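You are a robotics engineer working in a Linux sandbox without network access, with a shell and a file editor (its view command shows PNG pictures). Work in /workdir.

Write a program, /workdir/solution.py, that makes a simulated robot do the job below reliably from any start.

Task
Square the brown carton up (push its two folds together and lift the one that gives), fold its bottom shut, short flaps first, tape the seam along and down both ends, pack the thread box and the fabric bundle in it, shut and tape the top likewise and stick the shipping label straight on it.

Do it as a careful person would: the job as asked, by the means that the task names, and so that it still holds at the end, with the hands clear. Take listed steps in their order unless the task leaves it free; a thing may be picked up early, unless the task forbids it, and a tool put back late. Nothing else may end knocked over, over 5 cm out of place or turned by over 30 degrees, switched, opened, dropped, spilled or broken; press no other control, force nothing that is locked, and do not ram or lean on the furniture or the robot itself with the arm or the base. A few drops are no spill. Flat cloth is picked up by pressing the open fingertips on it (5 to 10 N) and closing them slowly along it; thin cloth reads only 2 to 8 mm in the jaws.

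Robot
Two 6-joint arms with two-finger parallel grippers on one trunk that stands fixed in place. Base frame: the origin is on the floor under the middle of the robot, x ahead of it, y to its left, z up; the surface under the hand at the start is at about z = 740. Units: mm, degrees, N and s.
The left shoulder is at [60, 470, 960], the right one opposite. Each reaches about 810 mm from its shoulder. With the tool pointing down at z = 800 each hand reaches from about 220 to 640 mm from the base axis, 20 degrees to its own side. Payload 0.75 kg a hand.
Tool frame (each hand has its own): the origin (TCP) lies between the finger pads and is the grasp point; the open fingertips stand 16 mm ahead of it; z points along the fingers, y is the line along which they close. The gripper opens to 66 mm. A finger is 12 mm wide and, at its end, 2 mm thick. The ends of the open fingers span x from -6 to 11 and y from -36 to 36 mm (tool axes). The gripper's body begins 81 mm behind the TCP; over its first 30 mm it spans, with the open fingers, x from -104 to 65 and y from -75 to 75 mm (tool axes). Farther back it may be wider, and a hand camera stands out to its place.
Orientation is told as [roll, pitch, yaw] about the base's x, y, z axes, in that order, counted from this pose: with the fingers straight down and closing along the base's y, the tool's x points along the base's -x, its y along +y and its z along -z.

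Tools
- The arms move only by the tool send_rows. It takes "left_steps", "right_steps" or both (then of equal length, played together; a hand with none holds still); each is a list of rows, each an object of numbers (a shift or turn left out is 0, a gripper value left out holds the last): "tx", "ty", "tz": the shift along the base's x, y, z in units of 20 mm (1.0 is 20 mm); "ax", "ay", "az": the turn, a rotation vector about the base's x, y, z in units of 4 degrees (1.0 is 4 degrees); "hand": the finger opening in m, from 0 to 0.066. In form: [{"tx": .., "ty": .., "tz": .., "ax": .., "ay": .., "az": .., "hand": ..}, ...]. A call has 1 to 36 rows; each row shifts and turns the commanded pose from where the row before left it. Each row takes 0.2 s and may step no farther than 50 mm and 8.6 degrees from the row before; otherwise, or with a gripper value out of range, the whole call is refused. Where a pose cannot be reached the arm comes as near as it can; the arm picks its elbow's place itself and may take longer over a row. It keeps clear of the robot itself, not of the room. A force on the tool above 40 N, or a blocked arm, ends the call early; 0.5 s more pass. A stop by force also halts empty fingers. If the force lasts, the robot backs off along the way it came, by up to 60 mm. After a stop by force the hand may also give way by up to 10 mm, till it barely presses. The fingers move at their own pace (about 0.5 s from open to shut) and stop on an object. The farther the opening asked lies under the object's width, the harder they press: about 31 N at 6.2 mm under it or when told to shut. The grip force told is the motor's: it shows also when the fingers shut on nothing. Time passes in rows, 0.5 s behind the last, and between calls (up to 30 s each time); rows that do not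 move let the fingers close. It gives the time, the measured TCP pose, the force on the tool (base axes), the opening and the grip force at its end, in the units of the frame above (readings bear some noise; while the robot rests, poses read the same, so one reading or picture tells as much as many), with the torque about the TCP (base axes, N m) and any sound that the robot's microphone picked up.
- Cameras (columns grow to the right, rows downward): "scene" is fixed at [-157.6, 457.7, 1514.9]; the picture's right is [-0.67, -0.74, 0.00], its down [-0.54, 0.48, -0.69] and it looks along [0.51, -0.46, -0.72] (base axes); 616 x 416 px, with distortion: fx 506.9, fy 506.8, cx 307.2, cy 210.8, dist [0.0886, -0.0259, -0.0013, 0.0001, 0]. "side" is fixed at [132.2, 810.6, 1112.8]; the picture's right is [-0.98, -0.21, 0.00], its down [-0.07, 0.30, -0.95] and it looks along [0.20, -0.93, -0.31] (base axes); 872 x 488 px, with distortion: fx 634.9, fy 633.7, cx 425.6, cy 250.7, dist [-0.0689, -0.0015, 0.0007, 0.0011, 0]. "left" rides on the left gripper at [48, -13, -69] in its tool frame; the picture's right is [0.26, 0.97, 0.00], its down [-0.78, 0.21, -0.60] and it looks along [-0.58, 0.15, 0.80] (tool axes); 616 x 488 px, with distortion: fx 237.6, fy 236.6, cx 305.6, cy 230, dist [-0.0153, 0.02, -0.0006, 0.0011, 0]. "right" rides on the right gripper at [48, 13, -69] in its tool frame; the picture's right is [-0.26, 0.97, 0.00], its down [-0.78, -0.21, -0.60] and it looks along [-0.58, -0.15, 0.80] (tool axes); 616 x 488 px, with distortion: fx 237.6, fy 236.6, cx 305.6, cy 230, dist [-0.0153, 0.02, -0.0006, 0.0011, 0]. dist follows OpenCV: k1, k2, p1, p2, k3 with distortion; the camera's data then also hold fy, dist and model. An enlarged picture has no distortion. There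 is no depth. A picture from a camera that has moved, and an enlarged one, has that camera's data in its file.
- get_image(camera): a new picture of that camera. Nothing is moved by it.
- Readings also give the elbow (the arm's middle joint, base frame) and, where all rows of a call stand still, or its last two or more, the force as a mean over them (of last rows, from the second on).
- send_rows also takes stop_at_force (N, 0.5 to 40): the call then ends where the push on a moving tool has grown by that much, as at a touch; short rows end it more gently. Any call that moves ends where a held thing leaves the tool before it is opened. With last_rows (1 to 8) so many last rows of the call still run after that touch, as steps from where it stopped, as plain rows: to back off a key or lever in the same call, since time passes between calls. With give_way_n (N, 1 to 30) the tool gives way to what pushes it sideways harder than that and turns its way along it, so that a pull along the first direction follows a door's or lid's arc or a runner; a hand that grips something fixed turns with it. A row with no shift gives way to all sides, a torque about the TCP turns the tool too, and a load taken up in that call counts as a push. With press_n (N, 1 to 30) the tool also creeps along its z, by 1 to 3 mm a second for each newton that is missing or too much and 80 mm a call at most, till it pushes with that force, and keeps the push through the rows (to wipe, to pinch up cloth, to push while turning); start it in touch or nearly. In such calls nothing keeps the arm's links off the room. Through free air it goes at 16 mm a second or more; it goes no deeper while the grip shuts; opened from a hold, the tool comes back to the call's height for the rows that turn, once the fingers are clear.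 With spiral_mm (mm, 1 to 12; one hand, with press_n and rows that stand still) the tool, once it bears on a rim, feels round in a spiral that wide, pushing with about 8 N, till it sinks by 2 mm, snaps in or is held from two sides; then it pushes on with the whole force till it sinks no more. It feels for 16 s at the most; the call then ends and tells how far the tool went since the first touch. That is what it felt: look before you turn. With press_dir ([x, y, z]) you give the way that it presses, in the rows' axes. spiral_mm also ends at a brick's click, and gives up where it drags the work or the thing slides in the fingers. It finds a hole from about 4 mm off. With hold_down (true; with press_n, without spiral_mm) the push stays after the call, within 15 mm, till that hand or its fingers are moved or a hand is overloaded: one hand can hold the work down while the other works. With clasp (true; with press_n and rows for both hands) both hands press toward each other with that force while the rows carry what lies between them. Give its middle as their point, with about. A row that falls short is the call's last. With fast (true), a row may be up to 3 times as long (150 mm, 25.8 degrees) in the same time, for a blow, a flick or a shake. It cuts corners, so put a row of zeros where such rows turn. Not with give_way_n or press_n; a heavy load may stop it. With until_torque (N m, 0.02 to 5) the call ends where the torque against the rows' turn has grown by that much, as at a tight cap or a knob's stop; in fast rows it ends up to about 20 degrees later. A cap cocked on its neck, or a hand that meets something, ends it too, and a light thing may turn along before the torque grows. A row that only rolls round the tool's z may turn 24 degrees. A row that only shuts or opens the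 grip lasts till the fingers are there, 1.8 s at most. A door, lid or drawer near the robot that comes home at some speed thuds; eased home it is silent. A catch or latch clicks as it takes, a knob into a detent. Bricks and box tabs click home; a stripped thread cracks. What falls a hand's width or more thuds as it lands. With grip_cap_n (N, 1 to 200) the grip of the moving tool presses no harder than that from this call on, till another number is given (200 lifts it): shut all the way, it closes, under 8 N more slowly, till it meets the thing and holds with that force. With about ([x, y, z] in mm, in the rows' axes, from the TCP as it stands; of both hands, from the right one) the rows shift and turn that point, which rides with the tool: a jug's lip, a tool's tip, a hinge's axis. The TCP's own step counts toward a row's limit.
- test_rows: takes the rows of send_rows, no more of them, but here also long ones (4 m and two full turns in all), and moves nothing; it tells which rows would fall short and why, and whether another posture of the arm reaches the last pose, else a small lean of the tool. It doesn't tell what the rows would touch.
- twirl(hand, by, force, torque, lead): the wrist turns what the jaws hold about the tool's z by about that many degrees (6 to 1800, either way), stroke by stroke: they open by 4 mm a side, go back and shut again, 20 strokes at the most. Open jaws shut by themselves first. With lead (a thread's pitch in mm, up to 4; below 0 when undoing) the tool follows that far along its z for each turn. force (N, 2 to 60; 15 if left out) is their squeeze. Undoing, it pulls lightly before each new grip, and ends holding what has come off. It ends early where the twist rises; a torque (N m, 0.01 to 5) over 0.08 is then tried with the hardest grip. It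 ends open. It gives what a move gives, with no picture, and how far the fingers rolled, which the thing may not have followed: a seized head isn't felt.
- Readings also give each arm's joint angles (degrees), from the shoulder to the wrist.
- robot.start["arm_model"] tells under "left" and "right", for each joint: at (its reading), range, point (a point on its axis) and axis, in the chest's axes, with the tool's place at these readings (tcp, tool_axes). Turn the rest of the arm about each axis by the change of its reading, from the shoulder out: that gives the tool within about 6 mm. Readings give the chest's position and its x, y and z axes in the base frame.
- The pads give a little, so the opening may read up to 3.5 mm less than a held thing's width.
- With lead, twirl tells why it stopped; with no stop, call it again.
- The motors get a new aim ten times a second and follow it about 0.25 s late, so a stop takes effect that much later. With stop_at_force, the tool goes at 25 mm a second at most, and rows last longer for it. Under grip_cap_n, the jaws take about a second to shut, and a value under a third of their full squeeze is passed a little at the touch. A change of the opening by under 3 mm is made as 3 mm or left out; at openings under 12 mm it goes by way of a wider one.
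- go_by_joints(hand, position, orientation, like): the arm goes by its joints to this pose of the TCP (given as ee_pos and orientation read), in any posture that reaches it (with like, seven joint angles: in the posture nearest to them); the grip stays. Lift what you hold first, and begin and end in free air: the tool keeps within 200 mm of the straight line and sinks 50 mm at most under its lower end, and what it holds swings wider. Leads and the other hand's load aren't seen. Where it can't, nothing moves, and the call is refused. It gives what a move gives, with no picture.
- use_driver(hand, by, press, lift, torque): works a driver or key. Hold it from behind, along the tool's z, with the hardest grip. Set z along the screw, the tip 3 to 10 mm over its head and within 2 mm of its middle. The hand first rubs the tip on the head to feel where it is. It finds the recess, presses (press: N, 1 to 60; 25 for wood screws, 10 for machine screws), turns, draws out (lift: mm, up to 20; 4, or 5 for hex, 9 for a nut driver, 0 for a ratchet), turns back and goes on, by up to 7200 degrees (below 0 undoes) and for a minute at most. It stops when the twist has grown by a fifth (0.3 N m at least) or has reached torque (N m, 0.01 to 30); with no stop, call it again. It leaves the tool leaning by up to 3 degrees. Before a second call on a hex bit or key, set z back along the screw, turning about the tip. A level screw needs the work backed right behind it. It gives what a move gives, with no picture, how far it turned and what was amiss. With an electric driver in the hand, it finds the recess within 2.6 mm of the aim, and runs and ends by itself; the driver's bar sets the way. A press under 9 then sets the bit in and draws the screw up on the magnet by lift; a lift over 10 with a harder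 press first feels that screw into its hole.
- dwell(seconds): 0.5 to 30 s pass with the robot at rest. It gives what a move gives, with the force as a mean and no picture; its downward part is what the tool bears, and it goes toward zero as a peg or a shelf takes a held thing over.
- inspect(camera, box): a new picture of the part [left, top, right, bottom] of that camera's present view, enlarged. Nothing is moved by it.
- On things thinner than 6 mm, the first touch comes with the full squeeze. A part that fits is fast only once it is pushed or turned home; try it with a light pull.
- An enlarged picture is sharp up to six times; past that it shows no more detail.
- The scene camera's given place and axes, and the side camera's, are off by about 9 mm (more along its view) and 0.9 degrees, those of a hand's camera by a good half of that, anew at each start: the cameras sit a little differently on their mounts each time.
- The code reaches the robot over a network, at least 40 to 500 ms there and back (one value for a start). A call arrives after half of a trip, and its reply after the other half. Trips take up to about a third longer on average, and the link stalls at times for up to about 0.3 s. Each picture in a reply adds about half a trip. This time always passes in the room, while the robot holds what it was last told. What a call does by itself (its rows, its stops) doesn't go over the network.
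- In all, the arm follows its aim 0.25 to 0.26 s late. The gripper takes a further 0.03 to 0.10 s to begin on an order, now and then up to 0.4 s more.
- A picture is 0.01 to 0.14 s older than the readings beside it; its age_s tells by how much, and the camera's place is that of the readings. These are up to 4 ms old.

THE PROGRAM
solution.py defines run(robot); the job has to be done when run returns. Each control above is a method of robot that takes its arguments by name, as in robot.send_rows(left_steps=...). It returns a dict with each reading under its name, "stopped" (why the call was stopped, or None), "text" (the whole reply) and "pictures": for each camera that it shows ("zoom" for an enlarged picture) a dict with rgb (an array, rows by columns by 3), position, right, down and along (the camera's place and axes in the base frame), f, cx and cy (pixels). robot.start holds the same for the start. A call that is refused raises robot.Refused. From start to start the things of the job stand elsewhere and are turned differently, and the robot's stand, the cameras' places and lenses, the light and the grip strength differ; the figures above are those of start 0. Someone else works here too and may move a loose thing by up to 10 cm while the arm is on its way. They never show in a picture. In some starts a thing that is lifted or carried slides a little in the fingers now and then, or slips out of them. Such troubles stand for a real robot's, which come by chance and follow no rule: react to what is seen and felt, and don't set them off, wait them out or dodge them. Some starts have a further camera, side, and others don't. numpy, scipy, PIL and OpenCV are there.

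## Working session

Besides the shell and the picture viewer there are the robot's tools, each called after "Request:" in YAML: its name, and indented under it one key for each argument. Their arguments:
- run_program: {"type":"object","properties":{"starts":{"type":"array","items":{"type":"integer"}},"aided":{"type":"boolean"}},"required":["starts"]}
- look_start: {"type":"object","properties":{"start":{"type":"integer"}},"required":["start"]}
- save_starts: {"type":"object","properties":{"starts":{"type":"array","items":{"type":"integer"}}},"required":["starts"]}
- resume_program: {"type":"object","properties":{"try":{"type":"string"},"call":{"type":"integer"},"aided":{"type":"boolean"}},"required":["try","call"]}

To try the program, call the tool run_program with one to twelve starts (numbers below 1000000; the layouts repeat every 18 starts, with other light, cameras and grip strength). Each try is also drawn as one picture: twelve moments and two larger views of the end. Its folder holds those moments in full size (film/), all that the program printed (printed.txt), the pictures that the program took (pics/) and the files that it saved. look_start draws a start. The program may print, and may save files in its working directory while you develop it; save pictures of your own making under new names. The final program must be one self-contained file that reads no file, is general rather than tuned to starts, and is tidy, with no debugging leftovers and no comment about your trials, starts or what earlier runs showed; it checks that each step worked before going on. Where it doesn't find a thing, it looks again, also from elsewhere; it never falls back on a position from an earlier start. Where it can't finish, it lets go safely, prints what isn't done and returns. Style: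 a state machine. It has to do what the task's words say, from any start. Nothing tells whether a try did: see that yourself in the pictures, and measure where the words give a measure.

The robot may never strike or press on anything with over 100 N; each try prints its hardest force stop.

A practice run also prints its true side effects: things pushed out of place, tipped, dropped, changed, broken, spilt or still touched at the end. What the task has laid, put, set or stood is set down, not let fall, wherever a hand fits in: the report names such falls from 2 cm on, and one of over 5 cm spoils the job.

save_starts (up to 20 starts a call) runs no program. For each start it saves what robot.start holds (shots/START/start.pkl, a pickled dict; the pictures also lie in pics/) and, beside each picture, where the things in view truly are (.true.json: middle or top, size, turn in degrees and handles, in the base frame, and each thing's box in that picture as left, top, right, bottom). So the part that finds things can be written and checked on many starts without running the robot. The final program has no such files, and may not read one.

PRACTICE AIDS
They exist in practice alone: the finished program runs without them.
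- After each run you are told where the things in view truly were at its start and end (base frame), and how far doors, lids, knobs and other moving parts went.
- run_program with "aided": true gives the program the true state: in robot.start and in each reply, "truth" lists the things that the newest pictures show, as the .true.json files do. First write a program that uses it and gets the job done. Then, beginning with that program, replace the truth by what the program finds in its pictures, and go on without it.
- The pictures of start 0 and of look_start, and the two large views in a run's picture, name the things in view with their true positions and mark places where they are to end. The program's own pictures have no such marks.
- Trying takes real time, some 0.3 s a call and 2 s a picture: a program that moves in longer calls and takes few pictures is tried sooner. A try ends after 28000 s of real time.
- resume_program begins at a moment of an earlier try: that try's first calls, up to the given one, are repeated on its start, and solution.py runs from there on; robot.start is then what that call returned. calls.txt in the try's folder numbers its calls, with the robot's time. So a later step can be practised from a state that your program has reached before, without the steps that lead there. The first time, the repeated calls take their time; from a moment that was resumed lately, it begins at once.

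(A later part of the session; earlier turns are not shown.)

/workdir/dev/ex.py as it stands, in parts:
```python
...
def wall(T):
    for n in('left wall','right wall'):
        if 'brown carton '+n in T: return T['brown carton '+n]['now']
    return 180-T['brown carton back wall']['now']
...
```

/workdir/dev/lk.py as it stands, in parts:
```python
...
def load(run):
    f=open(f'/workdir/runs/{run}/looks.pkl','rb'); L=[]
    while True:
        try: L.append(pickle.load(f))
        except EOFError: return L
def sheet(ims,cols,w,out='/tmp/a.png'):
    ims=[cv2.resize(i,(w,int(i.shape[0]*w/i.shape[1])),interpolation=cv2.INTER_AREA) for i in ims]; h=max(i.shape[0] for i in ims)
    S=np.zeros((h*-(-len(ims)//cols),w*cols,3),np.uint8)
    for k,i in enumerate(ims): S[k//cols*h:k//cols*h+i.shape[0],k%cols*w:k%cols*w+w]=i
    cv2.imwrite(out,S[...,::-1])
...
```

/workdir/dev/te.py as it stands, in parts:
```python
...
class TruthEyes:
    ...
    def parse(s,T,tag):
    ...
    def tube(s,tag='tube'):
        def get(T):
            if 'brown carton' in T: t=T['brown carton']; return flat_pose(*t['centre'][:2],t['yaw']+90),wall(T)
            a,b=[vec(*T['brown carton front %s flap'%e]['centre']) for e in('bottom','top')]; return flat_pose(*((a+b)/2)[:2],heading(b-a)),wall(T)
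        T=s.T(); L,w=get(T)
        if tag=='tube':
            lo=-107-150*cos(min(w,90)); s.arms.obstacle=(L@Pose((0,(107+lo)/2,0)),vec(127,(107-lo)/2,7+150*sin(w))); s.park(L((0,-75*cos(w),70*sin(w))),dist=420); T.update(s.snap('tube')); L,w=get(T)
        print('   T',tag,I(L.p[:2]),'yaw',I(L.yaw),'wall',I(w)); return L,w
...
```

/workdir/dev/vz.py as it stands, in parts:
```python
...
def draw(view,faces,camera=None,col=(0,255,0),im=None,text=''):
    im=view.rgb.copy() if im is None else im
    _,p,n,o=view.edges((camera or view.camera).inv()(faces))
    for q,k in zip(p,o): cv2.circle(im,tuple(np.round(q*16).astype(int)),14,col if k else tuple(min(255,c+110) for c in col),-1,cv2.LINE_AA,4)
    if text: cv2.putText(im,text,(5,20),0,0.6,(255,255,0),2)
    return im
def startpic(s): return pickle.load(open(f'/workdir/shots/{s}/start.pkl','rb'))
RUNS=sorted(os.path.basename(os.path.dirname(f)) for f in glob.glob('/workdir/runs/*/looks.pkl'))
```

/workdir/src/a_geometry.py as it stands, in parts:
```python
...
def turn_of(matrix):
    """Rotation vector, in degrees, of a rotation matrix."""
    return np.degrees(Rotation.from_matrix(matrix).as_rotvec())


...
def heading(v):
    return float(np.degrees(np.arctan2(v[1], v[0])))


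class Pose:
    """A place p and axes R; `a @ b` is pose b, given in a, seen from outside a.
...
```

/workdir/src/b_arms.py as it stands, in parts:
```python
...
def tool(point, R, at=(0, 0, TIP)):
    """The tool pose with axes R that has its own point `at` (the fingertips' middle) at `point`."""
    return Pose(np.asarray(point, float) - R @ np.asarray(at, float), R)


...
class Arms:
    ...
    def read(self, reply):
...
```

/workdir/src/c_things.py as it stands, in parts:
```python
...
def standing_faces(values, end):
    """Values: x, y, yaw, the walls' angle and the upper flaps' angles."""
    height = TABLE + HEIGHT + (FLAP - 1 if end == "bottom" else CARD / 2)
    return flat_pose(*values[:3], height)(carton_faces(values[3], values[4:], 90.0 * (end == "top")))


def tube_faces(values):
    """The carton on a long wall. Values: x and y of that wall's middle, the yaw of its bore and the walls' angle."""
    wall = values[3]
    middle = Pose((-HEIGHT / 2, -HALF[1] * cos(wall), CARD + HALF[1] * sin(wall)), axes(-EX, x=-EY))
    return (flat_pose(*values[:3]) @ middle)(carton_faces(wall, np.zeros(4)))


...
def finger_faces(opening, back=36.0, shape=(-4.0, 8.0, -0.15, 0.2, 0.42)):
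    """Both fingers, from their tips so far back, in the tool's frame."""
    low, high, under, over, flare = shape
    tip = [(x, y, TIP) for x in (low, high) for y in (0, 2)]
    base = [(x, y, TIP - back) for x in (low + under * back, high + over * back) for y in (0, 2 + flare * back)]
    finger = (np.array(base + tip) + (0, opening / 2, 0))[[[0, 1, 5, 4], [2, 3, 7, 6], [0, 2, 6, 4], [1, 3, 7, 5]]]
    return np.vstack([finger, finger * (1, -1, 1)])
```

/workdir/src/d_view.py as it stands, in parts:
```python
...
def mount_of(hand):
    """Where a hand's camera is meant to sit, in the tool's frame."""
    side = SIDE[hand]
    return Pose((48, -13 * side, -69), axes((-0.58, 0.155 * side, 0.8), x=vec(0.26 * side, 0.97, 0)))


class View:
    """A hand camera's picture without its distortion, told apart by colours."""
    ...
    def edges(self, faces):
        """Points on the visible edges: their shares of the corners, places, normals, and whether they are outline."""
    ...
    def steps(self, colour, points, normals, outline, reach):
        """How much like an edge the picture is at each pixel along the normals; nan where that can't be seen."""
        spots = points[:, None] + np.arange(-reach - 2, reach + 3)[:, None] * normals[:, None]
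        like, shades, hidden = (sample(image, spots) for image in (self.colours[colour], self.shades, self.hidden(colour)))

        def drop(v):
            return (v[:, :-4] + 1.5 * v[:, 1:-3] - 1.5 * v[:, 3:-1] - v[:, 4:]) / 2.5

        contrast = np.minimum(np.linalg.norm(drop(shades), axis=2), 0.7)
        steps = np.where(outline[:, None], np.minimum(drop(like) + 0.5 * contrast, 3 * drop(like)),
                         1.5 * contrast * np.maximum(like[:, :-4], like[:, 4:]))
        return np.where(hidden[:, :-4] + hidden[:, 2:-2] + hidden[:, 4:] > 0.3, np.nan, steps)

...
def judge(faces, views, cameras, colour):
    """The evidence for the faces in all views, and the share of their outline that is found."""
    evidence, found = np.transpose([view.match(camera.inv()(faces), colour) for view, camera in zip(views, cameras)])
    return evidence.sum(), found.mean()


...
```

```bash
cd /workdir; cat dev/ex.py dev/te.py dev/dry.py dev/lk.py dev/vz.py; cat /tmp/f1.py; cat /tmp/t3.py; cat solution.py
```

```text
"""experiment helpers on top of src/"""
import sys,glob,os,pickle,time
sys.path.insert(0,'/workdir/dev')
for f in sorted(glob.glob('/workdir/src/*.py')): exec(compile(open(f).read(),f,'exec'))
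import xl
from xl import Rec,log,zoom,brief
np.set_printoptions(precision=1,suppress=True,linewidth=170)
def I(v): return ' '.join(str(int(round(x))) for x in np.ravel(v))
def show(A,tag='',hands=HANDS):
    t=f"{tag}#{getattr(A.robot,'_n','')}"
    for h in hands: t+=f" | {h[0]} tip {I(A.tip(h))} lead {I(A.lead(h))} F {I(A.force[h])} g{A.opening[h]:.0f}"
    print(t)
def truth(A,tag='',cams=('side',),extra=()):
    T={}
    for c in cams:
        for t in A.robot.get_image(camera=c).get('truth',[]): T[t['name']]=t
    brief({'truth':list(T.values())},'   T '+tag)
    for n,t in T.items():
        if any(e in n for e in extra): print('     ',{k:v for k,v in t.items() if k not in('box','shut_open','moves')})
    return T
def startno(): return int(os.getcwd().split('start')[-1])
def wall(T):
    for n in('left wall','right wall'):
        if 'brown carton '+n in T: return T['brown carton '+n]['now']
    return 180-T['brown carton back wall']['now']
def lean(h,t,x): return axes((0,-SIDE[h]*sin(t),-cos(t)),x=x)
def tube(T):
    """carton pose from truth: x along long side (left wall +), y front->back, z to the top flaps; skew"""
    g=lambda n: vec(*T['brown carton'+n]['centre']) if 'brown carton'+n in T else None
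    f,b,l,r=g(''),g(' back wall'),g(' left wall'),g(' right wall')
    c=(f+b)/2 if f is not None and b is not None else (l+r)/2
    y=unit(b-f) if f is not None and b is not None else None
    x=unit(l-r) if l is not None and r is not None else unit(l-c) if l is not None else unit(c-r)
    z=unit(np.cross(x,y)); return Pose(c,axes(z,x=x))
def tb(A,tag,cams=('scene','side')):
    T={}
    for c in cams:
        for t in A.robot.get_image(camera=c).get('truth',[]): T[t['name']]=t
    s=' '.join(''.join(w[0] for w in n.replace('back','k').split()[2:])+f"={t['now']:.0f}" for n,t in sorted(T.items()) if n.startswith('brown carton') and 'now' in t and (abs(t['now'])>1.5))
    try: B=tube(T); print('   T',tag,'c',I(B.p),'x',I(100*B.R[:,0]),'z',I(100*B.R[:,2]),s); T['B']=B
    except Exception as e: print('   T',tag,s,'nopose')
    return T
def gunpose(A,T,tag=''):
    """gun pose from truth (centre, handle point) and the closing axis; returns it and the tool's pose in it"""
    t=T.get('red tape gun')
    if t is None: print('     no gun'); return None,None
    c=vec(*t['centre']); d=c-vec(*t['handles'][0]); y=-A.at['right'].R[:,1]
    z=unit(np.cross(d,y)); R=axes(z,x=d)@rz(-heading((88,17))); G=Pose(c,R); H=G.inv()@A.at['right']
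    print('     gun',tag,'roller',I(G(ROLLER)),'x',I(100*R[:,0]),'z',I(100*R[:,2]),'tilt',t['tilt'],'tcp in gun',I(H.p),'alpha',I(heading((-H.R[2,2],H.R[0,2]))),'twist',I(np.degrees(np.arcsin(H.R[0,1]))))
    return G,H
_play=Arms.play; _init=Arms.__init__
def _rec_play(s,*a,**k):
    r=_play(s,*a,**k); tp=lambda p:(p.p,p.R,p.push)
    with open('/workdir/dev/aims2.pkl','ab') as f: f.write(pickle.dumps((s.reply['t'],{h:s.at[h].p for h in HANDS},{h:(tp(s.aim[h]),tp(d.told),tp(d.bias),tp(d.give),d.q,d.trend,d.weight,d.weight_at) for h,d in s.drives.items()})))
    return r
def _rec_init(s,robot):
    _init(s,robot); t=robot.start['t']; best=None
    if t>1 and os.path.exists('/workdir/dev/aims2.pkl'):
        f=open('/workdir/dev/aims2.pkl','rb')
        while True:
            try: e=pickle.load(f)
            except Exception: break
            d=max(np.linalg.norm(e[1][h]-s.at[h].p) for h in HANDS); sc=abs(e[0]-t)+d
            if abs(e[0]-t)<12 and d<6 and (best is None or sc<=best[0]): best=(sc,e)
        if best:
            for h,d in s.drives.items():
                v=best[1][2][h]; s.aim[h],d.told,d.bias,d.give=[Pose(*x) for x in v[:4]]; d.q,d.trend=v[4:6]
                if len(v)>6: d.weight,d.weight_at=v[6:8]
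        print('aim restored',best and round(best[0],1))
Arms.play=_rec_play; Arms.__init__=_rec_init
exec(compile(open('/workdir/dev/te.py').read(),'te.py','exec'))
"""truth-based eyes + dev runner"""
class TruthEyes:
    def __init__(s,robot,arms): s.robot,s.arms=robot,arms; s.cams=('scene','side') if 'side' in robot.start.get('pictures',{'side':0}) or robot.start['t']>1 else ('scene',); s.last={}
    def T(s,cams=None):
        T={}
        for c in cams or s.cams:
            try:
                for t in s.robot.get_image(camera=c).get('truth',[]): T[t['name']]=t
            except s.robot.Refused: s.cams=('scene',)
        s.last=T; return T
    def snap(s,tag,hands=HANDS):
        T={}; P={}
        for h in hands:
            o=s.robot.get_image(camera=h); P[h]=o['pictures'][h]
            for t in o.get('truth',[]): T[t['name']]=t
        if len(T)<30:
            for t in s.robot.get_image(camera='scene').get('truth',[]): T.setdefault(t['name'],t)
        with open('looks.pkl','ab') as f: pickle.dump(dict(tag=tag,state=s.state,end=s.job.end,n=s.robot._n,pics=P,at={h:(p.p,p.R) for h,p in s.arms.at.items()},opening=dict(s.arms.opening),truth=T),f)
        s.last=T; return T
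    def park(s,c,hands=HANDS,dist=400):
        s.arms.travel({h:vantage(c,130*SIDE[h],50,dist) for h in hands},grips=dict.fromkeys(hands,WIDE))
    def lying_box(s):
        B=tube(s.T()); z=B.R[:,2]*np.sign(B.R[0,2])
        s.arms.obstacle=(flat_pose(*B.p[:2],heading(z)),vec(127,80,217)); s.park(B.p+(-25,0,0)); s.snap('lying_box'); print('   T lying',I(B.p),I(100*B.R[:,2]))
        return flat_pose(*B.p[:2],heading(z),B.p[2])
    def survey(s,h):
        c={'left':vec(480,280,760),'right':vec(490,-410,760)}[h]
        s.arms.travel({h:vantage(c,{'left':160,'right':-175}[h],62,400)},grips={h:WIDE}); return s.snap('survey',[h])
    def label(s):
        t=s.survey('left').get('shipping label') or s.thing('shipping label')
        if s.state=='look_at_tube': s.survey('right')
        return flat_pose(*t['centre'][:2],t['yaw']+90,t['centre'][2])
    def goods(s,name):
        t=s.survey(GOODS[name][0]).get(name) or s.thing(name); print('   T',name,t['centre'],t['yaw']); return flat_pose(*t['centre'][:2],t['yaw'])
    def parse(s,T,tag):
        B=tube(T); end='top' if B.R[2,2]>0 else 'bottom'
        yaw=wrap(B.yaw+45,180)-45
        H=Pose(B.p+(0,0,50.5),rz(yaw)); ang={}
        for n,t in T.items():
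            if n.endswith(end+' flap'):
                q=H.inv()(t['pivot']); ang[('left' if q[1]>0 else 'right') if abs(q[1])>40 else ('far' if q[0]>0 else 'near')]=t['now']
        if tag is not None: print('   T',tag,I(H.p),'yaw',I(yaw),'tilt',I(np.degrees(np.arccos(abs(B.R[2,2])))),' '.join(f'{k}={v:.0f}' for k,v in sorted(ang.items())),'wall',I(wall(T)))
        for k in FLAPS: ang.setdefault(k,90. if ang and min(ang.values())>85 else 0.)
        return H,ang
    def carton(s,hands=HANDS):
        T=s.T()
        try: H,ang=s.parse(T,None)
        except Exception: H,ang=s.box
        op=min(ang.values())<80; out=max(0,-min(ang['left'],ang['right']))
        s.arms.obstacle=(flat_pose(*H.p[:2],H.yaw),vec(110,80+76*sin(out),H.p[2]-TABLE+(76 if op else 4)))
        s.park(H.p-(0,0,20 if op else 45),hands); T.update(s.snap('carton',hands))
        try: s.box=s.parse(T,'carton')
        except Exception: print('   no carton truth')
        return s.box
    def tube(s,tag='tube'):
        def get(T):
            if 'brown carton' in T: t=T['brown carton']; return flat_pose(*t['centre'][:2],t['yaw']+90),wall(T)
            a,b=[vec(*T['brown carton front %s flap'%e]['centre']) for e in('bottom','top')]; return flat_pose(*((a+b)/2)[:2],heading(b-a)),wall(T)
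        T=s.T(); L,w=get(T)
        if tag=='tube':
            lo=-107-150*cos(min(w,90)); s.arms.obstacle=(L@Pose((0,(107+lo)/2,0)),vec(127,(107-lo)/2,7+150*sin(w))); s.park(L((0,-75*cos(w),70*sin(w))),dist=420); T.update(s.snap('tube')); L,w=get(T)
        print('   T',tag,I(L.p[:2]),'yaw',I(L.yaw),'wall',I(w)); return L,w
    def thing(s,name):
        for c in s.cams+('right','left'):
            T=s.T((c,))
            if name in T: return T[name]
        import json
        for f in glob.glob(f'/workdir/shots/{startno()%18}/pics/*.true.json'):
            for t in json.load(open(f))['things']:
                if t['name']==name: print('   (layout value for',name+')'); return t
    def gun_lying(s):
        t=s.survey('right').get('red tape gun') or s.thing('red tape gun'); print('   T gun',t['centre'],t['yaw']); return flat_pose(*t['centre'][:2],t['yaw'],769)
    def gun_hold(s):
        G,H=gunpose(s.arms,s.snap('gun_hold',['right'])); return gun_hold(heading((-H.R[2,2],H.R[0,2])),(H.p[0],-18,H.p[2]))
class DevJob(Job):
    def __init__(s,robot,eyes=None,**kw):
        Job.__init__(s,robot,eyes or TruthEyes); s.eyes.job=s; s.look=(); s.shots=(); s.snaps=(); s.__dict__.update(kw)
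    def note(s,tag):
        show(s.arms,tag)
        if tag in s.snaps: s.eyes.snap(tag)
        if tag in s.look:
            try: s.eyes.tube('') if s.islying else s.eyes.parse(s.eyes.T(),'')
            except Exception as e: print('   no carton',e)
        if tag in s.shots: zoom(s.robot,'scene',(410,-40,880),400)
def go(robot,first,until,limit=4,**kw):
    log(); robot=Rec(robot); job=DevJob(robot,**kw); st=globals()[first]; seen={}; troubles=0
    while st and st.__name__!=until:
        n=job.eyes.state=st.__name__; k=n,job.end; job.retries=seen.get(k,0); seen[k]=job.retries+1; job.islying=n in('look_at_tube','place_flat','snap_open','square_up','stand_tube')
        if seen[k]>(16 if n.startswith('look_at') else limit) or troubles>6: print('GIVE UP'); break
        print('==',n,'#',robot._n,'t',I(job.arms.reply['t']))
        try:
            try: st=st(job)
            except Trouble as t:
                troubles+=1; show(job.arms,'TROUBLE '+str(t)); zoom(robot,'scene',(410,-40,880),450); job.eyes.snap('trouble')
                if st not in AFTER_TROUBLE: break
                hands,st=AFTER_TROUBLE[st]; let_go(job,hands)
        except Exception: import traceback; print(traceback.format_exc()[-600:]); break
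    print('END',st and st.__name__,'t',I(job.arms.reply['t']))
    return job
"""dry run: perfect robot, nominal eyes; prints ease / clearances per state"""
exec(open('/workdir/dev/obst.py').read())
class DryRobot:
    class Refused(Exception): pass
    def __init__(s): s.start=pickle.load(open('/workdir/shots/0/start.pkl','rb')); s._n=0
    def dwell(s,seconds): pass
class Always(list):
    def __contains__(s,x): return x=='rip' or (x=='snap' and s.cut)
    cut=False
class DryArms(Arms):
    def play(s,paths,grips=None,**o):
        n=max(map(len,paths.values()))
        for h,g in (grips or {}).items(): s.opening[h]=max(g,s.held)
        for i in range(n):
            for h,p in paths.items(): s.aim[h]=s.at[h]=p[min(i,len(p)-1)]
            s.trace.append((dict(s.aim),dict(s.opening),set(paths),s.tag))
        s.time+=0.2*n+0.9; return True
    def feel(s,*a,**k): s.time+=5; return True
class DryEyes:
    def __init__(s,robot,arms): s.arms=arms; s.box=work_place(916); s.flaps=dict(left=-20,right=-32,near=75,far=75)
    def park(s,c,hands=HANDS,dist=400): s.arms.travel({h:vantage(c,130*SIDE[h],50,dist) for h in hands},grips=dict.fromkeys(hands,WIDE))
    def carton(s,hands=HANDS):
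        H=s.box; op=min(s.flaps.values())<80
        s.arms.obstacle=(flat_pose(*H.p[:2],H.yaw),vec(110,80+76*sin(max(0,-s.flaps['right'])),H.p[2]-TABLE+(76 if op else 4))); s.park(H.p-(0,0,20 if op else 45),hands); return s.box,s.flaps
    def gun_lying(s): return s.gun
    def gun_hold(s): return gun_hold(54,(-57,-18,-1))
    def goods(s,n): return s.things[n]
    def label(s): return s.things['label']
    def lying_box(s): return s.lying
class DryJob(Job):
    def __init__(s,**kw):
        Job.__init__(s,DryRobot(),DryEyes); s.arms.__class__=DryArms; a=s.arms; a.trace=[]; a.time=0; a.tag=''; a.held=0; a.sounds=Always(); s.__dict__.update(kw)
    def must(s,*a): pass
    def note(s,t): s.arms.tag=t
def dry(job,state,skip=(),below=15,things=None):
    a=job.arms; a.trace=[]; a.time=0; a.tag='^'; nxt=state(job); O={k:v for k,v in (things or obstacles()).items() if not any(k.startswith(x) for x in skip)}
    E={}; C={}; D=(999,'')
    for aims,op,moved,tag in a.trace[::2]:
        for h in moved:
            e=ease(h,aims[h]); E[h]=min(E.get(h,(99,'')),(int(e),tag))
            if aims[h](HAND_OUTLINE)[:,2].min()<860 or aims[h].p[0]>520:
                for k,v in clear(h,aims[h],O,op[h],k_f:=False,below).items(): C[h[0]+k]=min(C.get(h[0]+k,(99,'')),(v,tag))
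        D=min(D,(hands_apart(aims['left'],aims['right'],op['left'],op['right']),tag))
    print(state.__name__,'->',nxt and nxt.__name__,'t',int(a.time),'ease',E,'apart',D,'\n     ',C)
"""lk.py cols width run:index:hand ...  or  lk.py run  (list)"""
import sys,pickle,cv2,numpy as np
def load(run):
    f=open(f'/workdir/runs/{run}/looks.pkl','rb'); L=[]
    while True:
        try: L.append(pickle.load(f))
        except EOFError: return L
def sheet(ims,cols,w,out='/tmp/a.png'):
    ims=[cv2.resize(i,(w,int(i.shape[0]*w/i.shape[1])),interpolation=cv2.INTER_AREA) for i in ims]; h=max(i.shape[0] for i in ims)
    S=np.zeros((h*-(-len(ims)//cols),w*cols,3),np.uint8)
    for k,i in enumerate(ims): S[k//cols*h:k//cols*h+i.shape[0],k%cols*w:k%cols*w+w]=i
    cv2.imwrite(out,S[...,::-1])
if __name__=='__main__':
    if len(sys.argv)==2: print(' '.join(f"{i}:{e['state'][:9]}/{e['tag']}" for i,e in enumerate(load(sys.argv[1]))))
    else:
        ims=[]
        for a in sys.argv[3:]:
            r,i,h=a.split(':'); e=load(r)[int(i)]
            for k in e['pics']:
                if k[0] in h: im=np.array(e['pics'][k]['rgb']).copy(); cv2.putText(im,f"{r[4:]} {i} {e['tag']} {k[0]}",(5,20),0,0.7,(255,255,0),2); ims.append(im)
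        sheet(ims,int(sys.argv[1]),int(sys.argv[2]))
"""offline vision helpers"""
exec(open('/workdir/dev/ex.py').read())
from lk import load,sheet
def draw(view,faces,camera=None,col=(0,255,0),im=None,text=''):
    im=view.rgb.copy() if im is None else im
    _,p,n,o=view.edges((camera or view.camera).inv()(faces))
    for q,k in zip(p,o): cv2.circle(im,tuple(np.round(q*16).astype(int)),14,col if k else tuple(min(255,c+110) for c in col),-1,cv2.LINE_AA,4)
    if text: cv2.putText(im,text,(5,20),0,0.6,(255,255,0),2)
    return im
def startpic(s): return pickle.load(open(f'/workdir/shots/{s}/start.pkl','rb'))
RUNS=sorted(os.path.basename(os.path.dirname(f)) for f in glob.glob('/workdir/runs/*/looks.pkl'))
exec(open('/workdir/dev/vz.py').read())
V=[(h,View(startpic(s)['pictures'][h],h,66,mount_of(h))) for s in range(18) for h in HANDS]
for r in RUNS:
    e=load(r)[0]
    V+=[(h,View(e['pics'][h],h,66,mount_of(h))) for h in HANDS if int(r.split('start')[1])>17]
pickle.dump([(h,v.__dict__) for h,v in V],open('/tmp/V.pkl','wb'))
ims=[]
for h,v in V[:6]:
    t=time.time(); sh=lambda x:v.tool(finger_faces(66,36,x))
    x,c=fit(sh,vec(-4,8,-.15,.2,.42),vec(1,1,.05,.1,.1),[v],'black',(4,.7),(20,14,10,6,4,3)); M=mount_of(h).inv()@v.tool.inv()@c[0]
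    print(h,np.round(x,2).tolist(),M.p,turn_of(M.R),judge(sh(x),[v],c,'black'),round(time.time()-t,2))
    ims.append(draw(v,sh(x),c[0],im=draw(v,sh(vec(-4,8,-.15,.2,.42)),col=(255,0,0)))[100:400,80:540])
sheet(ims,2,920)
exec(open('/workdir/dev/dry.py').read())
for z,end in ((916,'bottom'),(845,'top')):
    j=DryJob(end=end); e=j.eyes; e.box=j.box=work_place(z); j.flaps=e.flaps; e.carton(); e.gun=flat_pose(452,-366,9,769)
    e.things={'thread box':flat_pose(401,275,-87),'fabric bundle':flat_pose(568,-511,-1),'label':flat_pose(611,275,0,815)}
    dry(j,place_carton); e.carton()
    if end=='top': dry(j,pack,skip='TF'); dry(j,pack,skip='TF'); e.carton()
    dry(j,fold_short_flaps); e.carton(); dry(j,fold_long_flaps); e.flaps=dict.fromkeys(FLAPS,90); dry(j,hand_over)
    dry(j,take_gun,skip='G'); dry(j,tape_seam); dry(j,return_gun,skip='G'); e.carton(); dry(j,hold_shut); e.carton()
    if end=='bottom': dry(j,turn_over); e.lying=flat_pose(452,-28,-3,848.5); dry(j,stand_on_bottom)
    else: dry(j,take_label,skip='F'); dry(j,stick_label,skip='F')
exec(open('/workdir/dev/ex.py').read())
def run(robot):
    go(robot,'look_at_tube',None,limit=3,snaps=('pregrasp','label over','label laid','drawn','laid','beside','before','carried','pressed','over','mid','let go','wiped','opened','out'),look=('deep','B55','A90'))
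```

```bash
cd /workdir; cat > /tmp/f2.py <<'E'
exec(open('/workdir/dev/vz.py').read())
V=[(h,View(startpic(s)['pictures'][h],h,66,mount_of(h))) for s in range(18) for h in HANDS]
for r in RUNS:
    e=load(r)[0]
    if int(r.split('start')[1])>17: V+=[(h,View(e['pics'][h],h,66,mount_of(h))) for h in HANDS if h in e['pics']]
x0=vec(-3.3,7.3,-.145,.23,.34)
np.set_printoptions(precision=2)
for it in range(4):
    R={h:[] for h in HANDS}; X=[]
    for h,v in V:
        sh=lambda x:v.tool(finger_faces(66,36,x))
        x,c=fit(sh,x0,vec(1,1,.05,.1,.1)*(1 if it<3 else 1e-3),[v],'black',(4,.6),(20,14,10,6,4,3)); M=v.tool.inv()@c[0]; m=mount_of(h)
        R[h].append(np.r_[M.p-m.p,turn_of(M.R@m.R.T),judge(sh(x),[v],c,'black')]); X.append(x)
    x0=np.mean(X,0); print(x0,np.std(X,0))
    for h in HANDS: print(h,np.mean(R[h],0),np.std(R[h],0),np.min(R[h],0)[-2:])
E
python3 /tmp/f2.py; python3 -c "
import pickle
s=pickle.load(open('/workdir/shots/0/start.pkl','rb')); print(s.keys()); print({k:v for k,v in s['pictures']['left'].items() if k!='rgb'})"; ls runs | tail -30; for r in 072_start0 078_start9 079_start7; do python3 dev/lk.py $r; done
```

```text
[-2.99  7.06 -0.16  0.26  0.26] [0.28 0.29 0.02 0.06 0.1 ]
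left [ -2.14   2.23   0.49   0.47  -0.06   0.16 227.44   0.76] [ 3.09  2.2   3.68  0.25  0.12  0.24 24.62  0.02] [184.59   0.71]
right [ -0.21  -1.45  -0.79  -0.51  -0.02   0.04 199.14   0.71] [ 4.19  2.66  4.21  0.27  0.18  0.34 33.16  0.12] [131.05   0.26]
[-2.83  6.98 -0.16  0.29  0.18] [0.21 0.24 0.01 0.06 0.13]
left [ -2.21   2.16   0.2    0.56  -0.05  -0.   198.24   0.77] [ 3.12  2.22  3.88  0.26  0.12  0.26 22.6   0.02] [171.03   0.73]
right [ -0.3   -1.42  -1.05  -0.57  -0.02   0.14 183.49   0.72] [ 4.21  2.69  4.29  0.27  0.18  0.33 27.74  0.12] [122.6    0.28]
[-2.86  7.1  -0.16  0.33  0.02] [0.23 0.28 0.01 0.05 0.1 ]
left [ -2.33   2.02   0.18   0.67  -0.04  -0.28 166.74   0.76] [ 3.1   2.23  3.74  0.26  0.12  0.21 18.19  0.02] [141.23   0.71]
right [ -0.48  -1.35  -0.91  -0.7   -0.01   0.42 155.05   0.72] [ 4.25  2.78  3.78  0.24  0.16  0.28 18.86  0.08] [117.53   0.49]
[-2.86  7.1  -0.16  0.33  0.02] [0. 0. 0. 0. 0.]
left [ -2.43   2.02   0.07   0.57   0.02  -0.14 163.37   0.79] [ 2.73  2.21  4.2   0.23  0.42  0.16 23.11  0.01] [120.5    0.78]
right [ -0.66  -1.48  -1.24  -0.59   0.08   0.26 152.55   0.77] [ 4.03  2.93  4.86  0.2   0.44  0.13 28.42  0.03] [118.97   0.71]
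dict_keys(['stopped', 'text', 't', 'left_ee_pos', 'left_orientation', 'left_ft_force', 'left_ft_torque', 'left_grip_width', 'left_grasp_force', 'left_joint angles', 'left_elbow', 'right_ee_pos', 'right_orientation', 'right_ft_force', 'right_ft_torque', 'right_grip_width', 'right_grasp_force', 'right_joint angles', 'right_elbow', 'chest position', 'chest axes', 'pictures', 'arm_model'])
{'position': array([ 400.6,  240. , 1058.1]), 'right': array([-0.2543,  0.9671,  0.0098]), 'down': array([0.782 , 0.1997, 0.5904]), 'along': array([ 0.5689,  0.1578, -0.8071]), 'f': 237.6, 'cx': 305.6, 'cy': 230.0, 'fy': 236.6, 'dist': array([-0.0153,  0.02  , -0.0006,  0.0011,  0.    ]), 'model': 'radial', 'age_s': 0.051}
070_start15
070_start2
071_start15
072_start100
072_start11
072_start20
072_start43
072_start68
072_start81
073_start43
074_start43
075_start43
076_start16
076_start29
076_start32
076_start5
076_start9
077_start0
077_start16
077_start34
078_start16
078_start32
078_start5
078_start9
079_start1
079_start11
079_start13
079_start3
079_start6
079_start7
0:look_at_t/tube 1:look_at_t/survey 2:look_at_t/survey 3:place_fla/pressed 4:look_at_t/tube 5:look_at_t/tube 6:look_at_t/tube 7:stand_tub/before 8:place_car/carton 9:place_car/carried 10:fold_shor/carton 11:fold_long/carton 12:take_gun/carton 13:take_gun/survey 14:take_gun/pregrasp 15:take_gun/gun_hold 16:tape_seam/gun_hold 17:tape_seam/trouble
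0:look_at_t/tube 1:look_at_t/survey 2:look_at_t/survey 3:place_fla/pressed 4:look_at_t/tube 5:look_at_t/tube 6:look_at_t/tube 7:look_at_t/tube 8:look_at_t/tube 9:stand_tub/before 10:look_at_c/carton 11:place_car/carried 12:look_at_c/carton 13:look_at_c/carton 14:hand_over/carton 15:take_gun/surveyTraceback (most recent call last):
  File "/workdir/dev/lk.py", line 14, in <module>
    if len(sys.argv)==2: print(' '.join(f"{i}:{e['state'][:9]}/{e['tag']}" for i,e in enumerate(load(sys.argv[1]))))
                                                                                                ~~~~^^^^^^^^^^^^^
  File "/workdir/dev/lk.py", line 4, in load
    f=open(f'/workdir/runs/{run}/looks.pkl','rb'); L=[]
FileNotFoundError: [Errno 2] No such file or directory: '/workdir/runs/072_start0/looks.pkl'
```

```bash
cd /workdir; cat > /tmp/f3.py <<'E'
exec(open('/workdir/dev/vz.py').read())
ims=[]
for s,h in ((0,'left'),(3,'right')):
    v=View(startpic(s)['pictures'][h],h,66,mount_of(h))
    sh=lambda x:v.tool(finger_faces(66,36,x)); x0=vec(-3.2,7.2,-.15,.23,.38)
    x,c=fit(sh,x0,vec(1,1,.05,.1,.1)*1e-3,[v],'black',(4,.6),(20,14,10,6,4,3))
    _,p,n,o=v.edges(c[0].inv()(sh(x)))
    im=cv2.resize(np.clip(v.rgb.astype(float)**0.6*9,0,255).astype(np.uint8)[150:400,100:520],None,fx=4,fy=4,interpolation=cv2.INTER_CUBIC)
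    for q,k in zip(p,o): cv2.circle(im,tuple(np.round((q-(100,150)+.5)*4-.5).astype(int)),2,(0,255,0) if k else (255,255,0),-1)
    ims.append(im)
sheet(ims,1,1400)
E
python3 /tmp/f3.py; ls runs/*/looks.pkl; python3 dev/lk.py 079_start7; python3 dev/lk.py 079_start6
```

```text
runs/072_start100/looks.pkl
runs/072_start11/looks.pkl
runs/072_start20/looks.pkl
runs/072_start43/looks.pkl
runs/072_start68/looks.pkl
runs/072_start81/looks.pkl
runs/076_start16/looks.pkl
runs/076_start29/looks.pkl
runs/076_start32/looks.pkl
runs/076_start5/looks.pkl
runs/076_start9/looks.pkl
runs/078_start16/looks.pkl
runs/078_start32/looks.pkl
runs/078_start5/looks.pkl
runs/078_start9/looks.pkl
runs/079_start1/looks.pkl
runs/079_start11/looks.pkl
runs/079_start13/looks.pkl
runs/079_start3/looks.pkl
runs/079_start6/looks.pkl
runs/079_start7/looks.pkl
0:look_at_t/tube 1:look_at_t/survey 2:look_at_t/survey 3:place_fla/pressed 4:look_at_t/tube 5:look_at_t/tube 6:look_at_t/tube 7:look_at_t/tube 8:look_at_t/tube 9:stand_tub/before 10:look_at_c/carton 11:place_car/carried 12:look_at_c/carton 13:look_at_c/carton 14:hand_over/carton 15:take_gun/survey
0:look_at_t/tube 1:look_at_t/survey 2:look_at_t/survey 3:place_fla/pressed 4:look_at_t/tube 5:look_at_t/tube 6:look_at_t/tube 7:stand_tub/before 8:stand_tub/trouble 9:look_at_t/tube 10:stand_tub/before 11:look_at_c/carton 12:place_car/carried 13:look_at_c/carton 14:look_at_c/carton 15:hand_over/carton 16:hand_over/trouble 17:look_at_c/carton 18:fold_long/trouble 19:look_at_c/carton 20:fold_long/trouble 21:look_at_c/carton
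```

View /tmp/a.png

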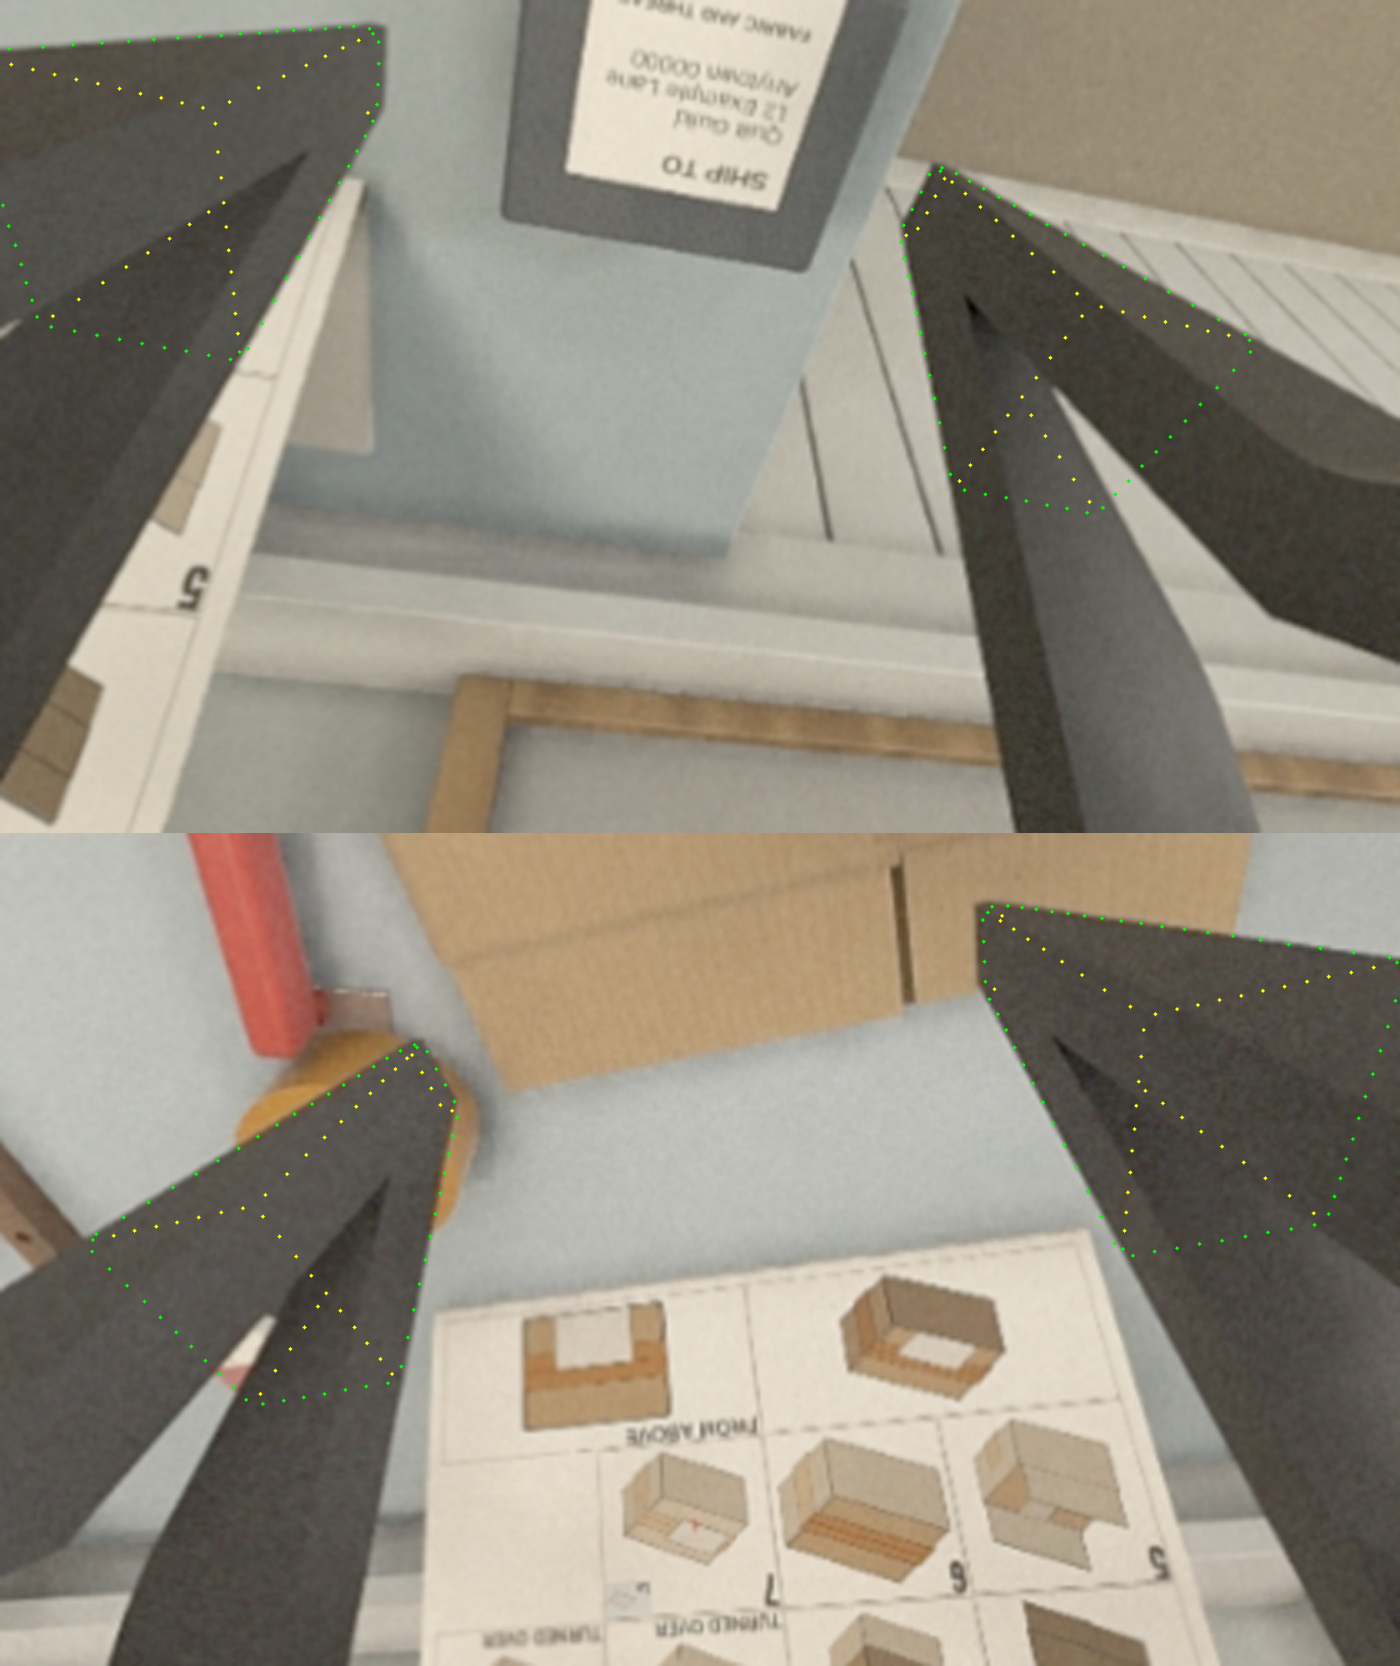

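```bash
cd /workdir; python3 - <<'E'
s=open('src/d_view.py').read()
s=s.replace("1.5 * contrast * np.maximum(like[:, :-4], like[:, 4:]))","1.5 * (colour != \"black\") * contrast * np.maximum(like[:, :-4], like[:, 4:]))")
open('src/d_view.py','w').write(s)
E
python3 /tmp/f2.py
```

```text
[-2.96  7.04 -0.16  0.26  0.26] [0.34 0.32 0.01 0.07 0.08]
left [ -2.17   2.28   0.61   0.49  -0.06   0.17 206.6    0.76] [ 3.08  2.22  3.56  0.24  0.11  0.16 22.44  0.02] [169.79   0.69]
right [ -0.4   -1.68  -0.27  -0.52  -0.03   0.   191.28   0.73] [ 4.28  2.9   4.02  0.2   0.18  0.19 33.32  0.08] [109.25   0.43]
[-2.79  6.94 -0.17  0.28  0.19] [0.28 0.29 0.01 0.06 0.09]
left [ -2.26   2.25   0.42   0.58  -0.05   0.05 186.39   0.76] [ 3.08  2.22  3.63  0.24  0.12  0.19 18.94  0.02] [156.51   0.71]
right [ -0.04  -1.28  -0.6   -0.57  -0.01   0.1  171.61   0.72] [ 3.76  3.15  4.05  0.2   0.15  0.18 43.64  0.1 ] [-6.8   0.32]
[-2.71  6.93 -0.17  0.3   0.12] [0.24 0.27 0.01 0.05 0.09]
left [ -2.31   2.18   0.38   0.61  -0.05  -0.05 170.5    0.77] [ 3.09  2.24  3.71  0.25  0.12  0.2  15.77  0.02] [152.76   0.72]
right [ -0.    -1.12  -0.98  -0.62  -0.02   0.22 154.43   0.73] [ 3.76  3.    3.96  0.22  0.14  0.22 36.61  0.1 ] [-7.29  0.31]
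[-2.71  6.93 -0.17  0.3   0.12] [0. 0. 0. 0. 0.]
left [ -2.34   2.17   0.22   0.59  -0.04  -0.03 174.42   0.77] [ 2.75  2.19  4.14  0.25  0.44  0.19 24.83  0.01] [130.64   0.76]
right [ -0.22  -1.2   -1.28  -0.62   0.11   0.19 153.03   0.74] [ 3.6   3.15  4.71  0.22  0.38  0.16 41.99  0.11] [-1.14  0.21]
```

```bash
cd /workdir; cat >> dev/vz.py <<'E'
FSHAPE=(-3,7.1,-.16,.25,.33)
_M={}
def mounts(run):
    if run not in _M:
        M={}
        for h in HANDS:
            off=[]
            for e in load(run):
                if h in e['pics'] and e['opening'][h]>60 and e['tag'] in('tube','survey','carton') and len(off)<5:
                    v=View(e['pics'][h],h,e['opening'][h],mount_of(h)); f=v.tool(finger_faces(e['opening'][h],36,FSHAPE))
                    _,c=fit(lambda x:f,np.zeros(0),np.zeros(0),[v],'black',(5,.01),(20,14,10,6,4,3)); off.append((v.tool.inv()@c[0]).p)
            M[h]=Pose(np.median(off,0),mount_of(h).R); M[h].sd=np.std(off,0)
        _M[run]=M
    return _M[run]
def views(run,e): return {h:View(p,h,e['opening'][h],mounts(run)[h]) for h,p in e['pics'].items()}
def true_tube(T):
    if 'brown carton' in T: t=T['brown carton']; return vec(*t['centre'][:2],t['yaw']+90,wall(T))
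    a,b=[vec(*T['brown carton front %s flap'%e]['centre']) for e in('bottom','top')]; return vec(*((a+b)/2)[:2],heading(b-a),wall(T))
def true_box(T):
    B=tube(T); end='top' if B.R[2,2]>0 else 'bottom'; H,ang=TruthEyes.parse(None,T,None)
    w=wall(T); return vec(*H.p[:2],H.yaw,w,*[ang[k] for k in FLAPS]),end,np.degrees(np.arccos(abs(B.R[2,2])))
E
cat > /tmp/f4.py <<'E'
exec(open('/workdir/dev/vz.py').read())
for r in RUNS:
    M=mounts(r); print(r,*[(M[h].p-mount_of(h).p,M[h].sd) for h in HANDS])
E
python3 /tmp/f4.py | sed 's/array//g'
```

```text
072_start100 (([-0.5,  2.8,  5.2]), ([0. , 0. , 0.2])) (([ 8.7, -0.5, -0.7]), ([0.2, 0.1, 0.3]))
072_start11 (([-1.1,  2.3, -0.6]), ([0. , 0. , 0.1])) (([-10.4,  -2.9,   4.4]), ([2.7, 2. , 2.1]))
072_start20 (([-0.7, -2.3, -6.9]), ([0.1, 0.1, 0.4])) (([-1.9,  1.6, -3.2]), ([0. , 0. , 0.1]))
072_start43 (([-1.6,  1.8,  6. ]), ([0.1, 0.1, 0.3])) (([ 1.4,  0.5, -2.7]), ([0.1, 0. , 0.1]))
072_start68 (([-3.3,  1.2,  0.7]), ([0.1, 0. , 0.3])) (([ 4.6,  2.6, -1.2]), ([0.1, 0. , 0.2]))
072_start81 (([-0. ,  2.3, -4.9]), ([0. , 0. , 0.2])) (([-3.4, -2.3,  6. ]), ([0. , 0. , 0.1]))
076_start16 (([-6.8, -5.4,  2.9]), ([0. , 0.1, 0.4])) (([ 0.4,  2.5, -8.3]), ([0.1, 0.1, 0.4]))
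076_start29 (([-5.5,  3.8,  2.8]), ([0.1, 0. , 0.1])) (([-1.2,  4.1, -4.1]), ([0.2, 0.2, 0.5]))
076_start32 (([-2.5,  0.2,  1.1]), ([0.1, 0.1, 0.2])) (([ 0.5, -4.9, -5.7]), ([0. , 0.1, 0.2]))
076_start5 (([-7.5, -3.5,  5.7]), ([0. , 0. , 0.1])) (([3. , 1.7, 5.4]), ([0. , 0. , 0.1]))
076_start9 (([ 0.2,  0.5, -3. ]), ([0. , 0. , 0.1])) (([-2.7, -4.6,  0.3]), ([0. , 0. , 0.1]))
078_start16 (([-6.8, -5.3,  3. ]), ([0.1, 0.1, 0.3])) (([ 0.3,  2.4, -8. ]), ([0.1, 0.1, 0.4]))
078_start32 (([-2.5,  0.1,  1. ]), ([0.1, 0.1, 0.3])) (([ 0.5, -5. , -5.6]), ([0.1, 0. , 0.3]))
078_start5 (([-7.5, -3.5,  5.5]), ([0.1, 0. , 0.3])) (([3. , 1.6, 5.5]), ([0. , 0. , 0.1]))
078_start9 (([ 0.2,  0.5, -3. ]), ([0. , 0. , 0.1])) (([-2.7, -4.6,  0.4]), ([0. , 0. , 0.1]))
079_start1 (([ 2.3,  3.1, -3.9]), ([0.1, 0.1, 0.3])) (([ 4.2, -2.6, -2.2]), ([0.1, 0.1, 0.2]))
079_start11 (([-1. ,  2.3, -0.7]), ([0. , 0. , 0.2])) (([-10.9,  -3.8,   5.5]), ([2.8, 2.1, 0.7]))
079_start13 (([0.5, 1.4, 0.1]), ([0.1, 0.1, 0.3])) (([-3.8, -2.3,  3.2]), ([0. , 0. , 0.2]))
079_start3 (([-8.8,  3.3,  3.7]), ([0. , 0.1, 0.3])) (([ 0.8, -1.9,  4.4]), ([0. , 0. , 0.1]))
079_start6 (([2.5, 1.8, 4.7]), ([0.1, 0.1, 0.2])) (([-5.5, -0.6,  2.9]), ([0. , 0.1, 0.2]))
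079_start7 (([-1.3,  3.7,  0.1]), ([0.1, 0.1, 0.3])) (([-2.3, -6.4,  9.7]), ([0. , 0. , 0.1]))
```

```bash
cd /workdir; cat > /tmp/f5.py <<'E'
exec(open('/workdir/dev/vz.py').read())
from collections import defaultdict
R=defaultdict(list); ims=[]
for r in RUNS:
    for i,e in enumerate(load(r)):
        T=e['truth']
        try:
            if e['tag'] in('tube','before') : f=tube_faces(true_tube(T)); kind=e['tag']+str(int(true_tube(T)[3]//45))
            elif e['tag'] in('carton','carried','trouble') and e['state'] not in('stand_tube','snap_open','square_up','look_at_tube','place_flat'):
                v,end,tilt=true_box(T); f=standing_faces(v,end); kind=e['tag']
                if tilt>2: continue
            else: continue
        except Exception as x: continue
        for h,v in views(r,e).items():
            _,c=fit(lambda x:f,np.zeros(0),np.zeros(0),[v],'brown',(8,2.5),(30,22,16,12,8,5,4,3))
            t=c[0]@mounts(r)[h].inv(); d=t((0,0,TIP))-v.tool((0,0,TIP)); a=turn_of(t.R@v.tool.R.T); j=judge(f,[v],c,'brown')
            R[kind,h].append(np.r_[d,a,j[1]])
            if e['tag']=='before' and r[:3]=='079': print(r,i,h,d,a,'%.2f'%j[1]); ims.append(draw(v,f,c[0],im=draw(v,f,col=(255,0,0)),text=f'{r} {i} {h}'))
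for k in sorted(R): print(k,len(R[k]),np.mean(R[k],0),np.std(R[k],0),round(np.min(R[k],0)[-1],2))
sheet(ims[:9],3,616)
E
python3 /tmp/f5.py
```

```text
079_start1 9 left [ 2.8 15.4  0.7] [-1.3 -1.3  3.9] 0.82
079_start1 9 right [-5.   9.1  1.9] [ 1.5 -1.9  2.3] 0.84
079_start11 13 left [-1.8  2.8  6.1] [-4.1  6.2  3.8] 0.16
079_start11 13 right [-10.5   0.   -5.1] [-1.1  0.2  0.6] 0.91
079_start11 16 left [-23.6  24.3  -1.3] [-5.   5.3  4.8] 0.17
079_start11 16 right [-6.8 -1.7 -5.1] [-1.   0.5  0.6] 0.80
079_start11 19 left [-35.7  13.    3.4] [-1.4  2.7  2. ] 0.12
079_start11 19 right [-10.5   1.9  -4.2] [-2.4 -1.1 -0.8] 0.82
079_start13 7 left [-1.9  1.1  3.8] [ 1.  -2.7 -1.5] 0.82
079_start13 7 right [-1.7 -2.6 -0.1] [-4.  -2.   1.9] 0.90
079_start3 7 left [-5.2 17.  -4.3] [0.3 3.4 5.4] 0.53
079_start3 7 right [-3.  -4.3 -2.3] [-3.1 -2.   3.1] 0.83
079_start3 10 left [ 1.1 15.5 -9.2] [1.4 2.  3.3] 0.75
079_start3 10 right [-0.1 -4.  -3. ] [-2.1 -3.3  3.3] 0.80
079_start3 13 left [-1.5 13.6 -9.3] [1.5 1.9 3.6] 0.67
079_start3 13 right [ 2.3 -1.5 -0. ] [-3.  -2.7  3.2] 0.74
079_start6 7 left [ 0.3 17.1 -6.5] [-3.4  2.6  6.1] 0.83
079_start6 7 right [-19.3 -11.4   9.5] [0.3 1.2 2.6] 0.06
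079_start6 10 left [-23.8   8.1  -8. ] [-2.8  2.2  6.7] 0.60
079_start6 10 right [-3.  -1.6 11.6] [-0.3 -2.3  3.2] 0.15
079_start7 9 left [-4.2 12.  -1.8] [-3.   1.3  4.1] 0.89
079_start7 9 right [  3.3 -11.4   2.1] [ 1.3 -0.1 -2. ] 0.79
('before1', 'left') 15 [-7.6  8.8 -1.1 -1.5  1.4  3.4  0.6] [11.3 10.4  5.7  2.   2.6  3.1  0.3] 0.12
('before1', 'right') 15 [-4.3 -2.7  1.  -0.7 -0.8  1.2  0.7] [7.5 6.2 6.  2.  1.9 2.3 0.3] 0.06
('carried', 'left') 6 [-5.   6.   0.9 -0.5  1.   1.7  0.9] [2.9 5.6 3.  2.2 1.6 2.  0. ] 0.83
('carried', 'right') 6 [ 0.3  3.3  0.8 -0.5 -0.3 -0.6  0.8] [4.9 3.3 2.2 2.6 1.4 2.4 0.2] 0.41
('carton', 'left') 29 [-4.9  4.4  5.2 -0.6  1.2  1.3  0.9] [4.7 4.4 2.4 1.9 2.5 1.4 0. ] 0.78
('carton', 'right') 39 [-1.8 -4.6  5.6 -0.4  0.5 -0.8  0.9] [5.2 6.4 4.2 1.9 2.5 2.  0.1] 0.62
('trouble', 'left') 9 [-0.1  2.4  1.2 -2.5  0.9  1.7  0.7] [6.9 9.1 2.7 2.4 2.2 2.5 0.2] 0.48
('trouble', 'right') 9 [ 2.8 -5.4  2.1 -0.9  0.  -1.2  0.7] [7.4 3.3 4.9 0.7 2.6 1.8 0.2] 0.34
('tube0', 'left') 97 [-5.4  5.6  4.1 -1.2  1.4  2.4  0.9] [3.7 4.7 3.  1.6 2.6 2.5 0. ] 0.81
('tube0', 'right') 97 [-5.3 -2.2  5.   0.7 -0.4 -0.1  0.9] [4.1 3.8 3.7 1.9 2.3 2.4 0. ] 0.91
('tube1', 'left') 20 [-3.1  5.2  4.5 -0.7  2.2  1.9  0.9] [3.4 5.3 2.9 1.4 2.8 2.3 0. ] 0.8
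('tube1', 'right') 20 [-1.7 -2.5  5.6  0.  -0.3  1.   0.9] [3.8 5.9 3.9 1.5 2.3 2.3 0. ] 0.87
```

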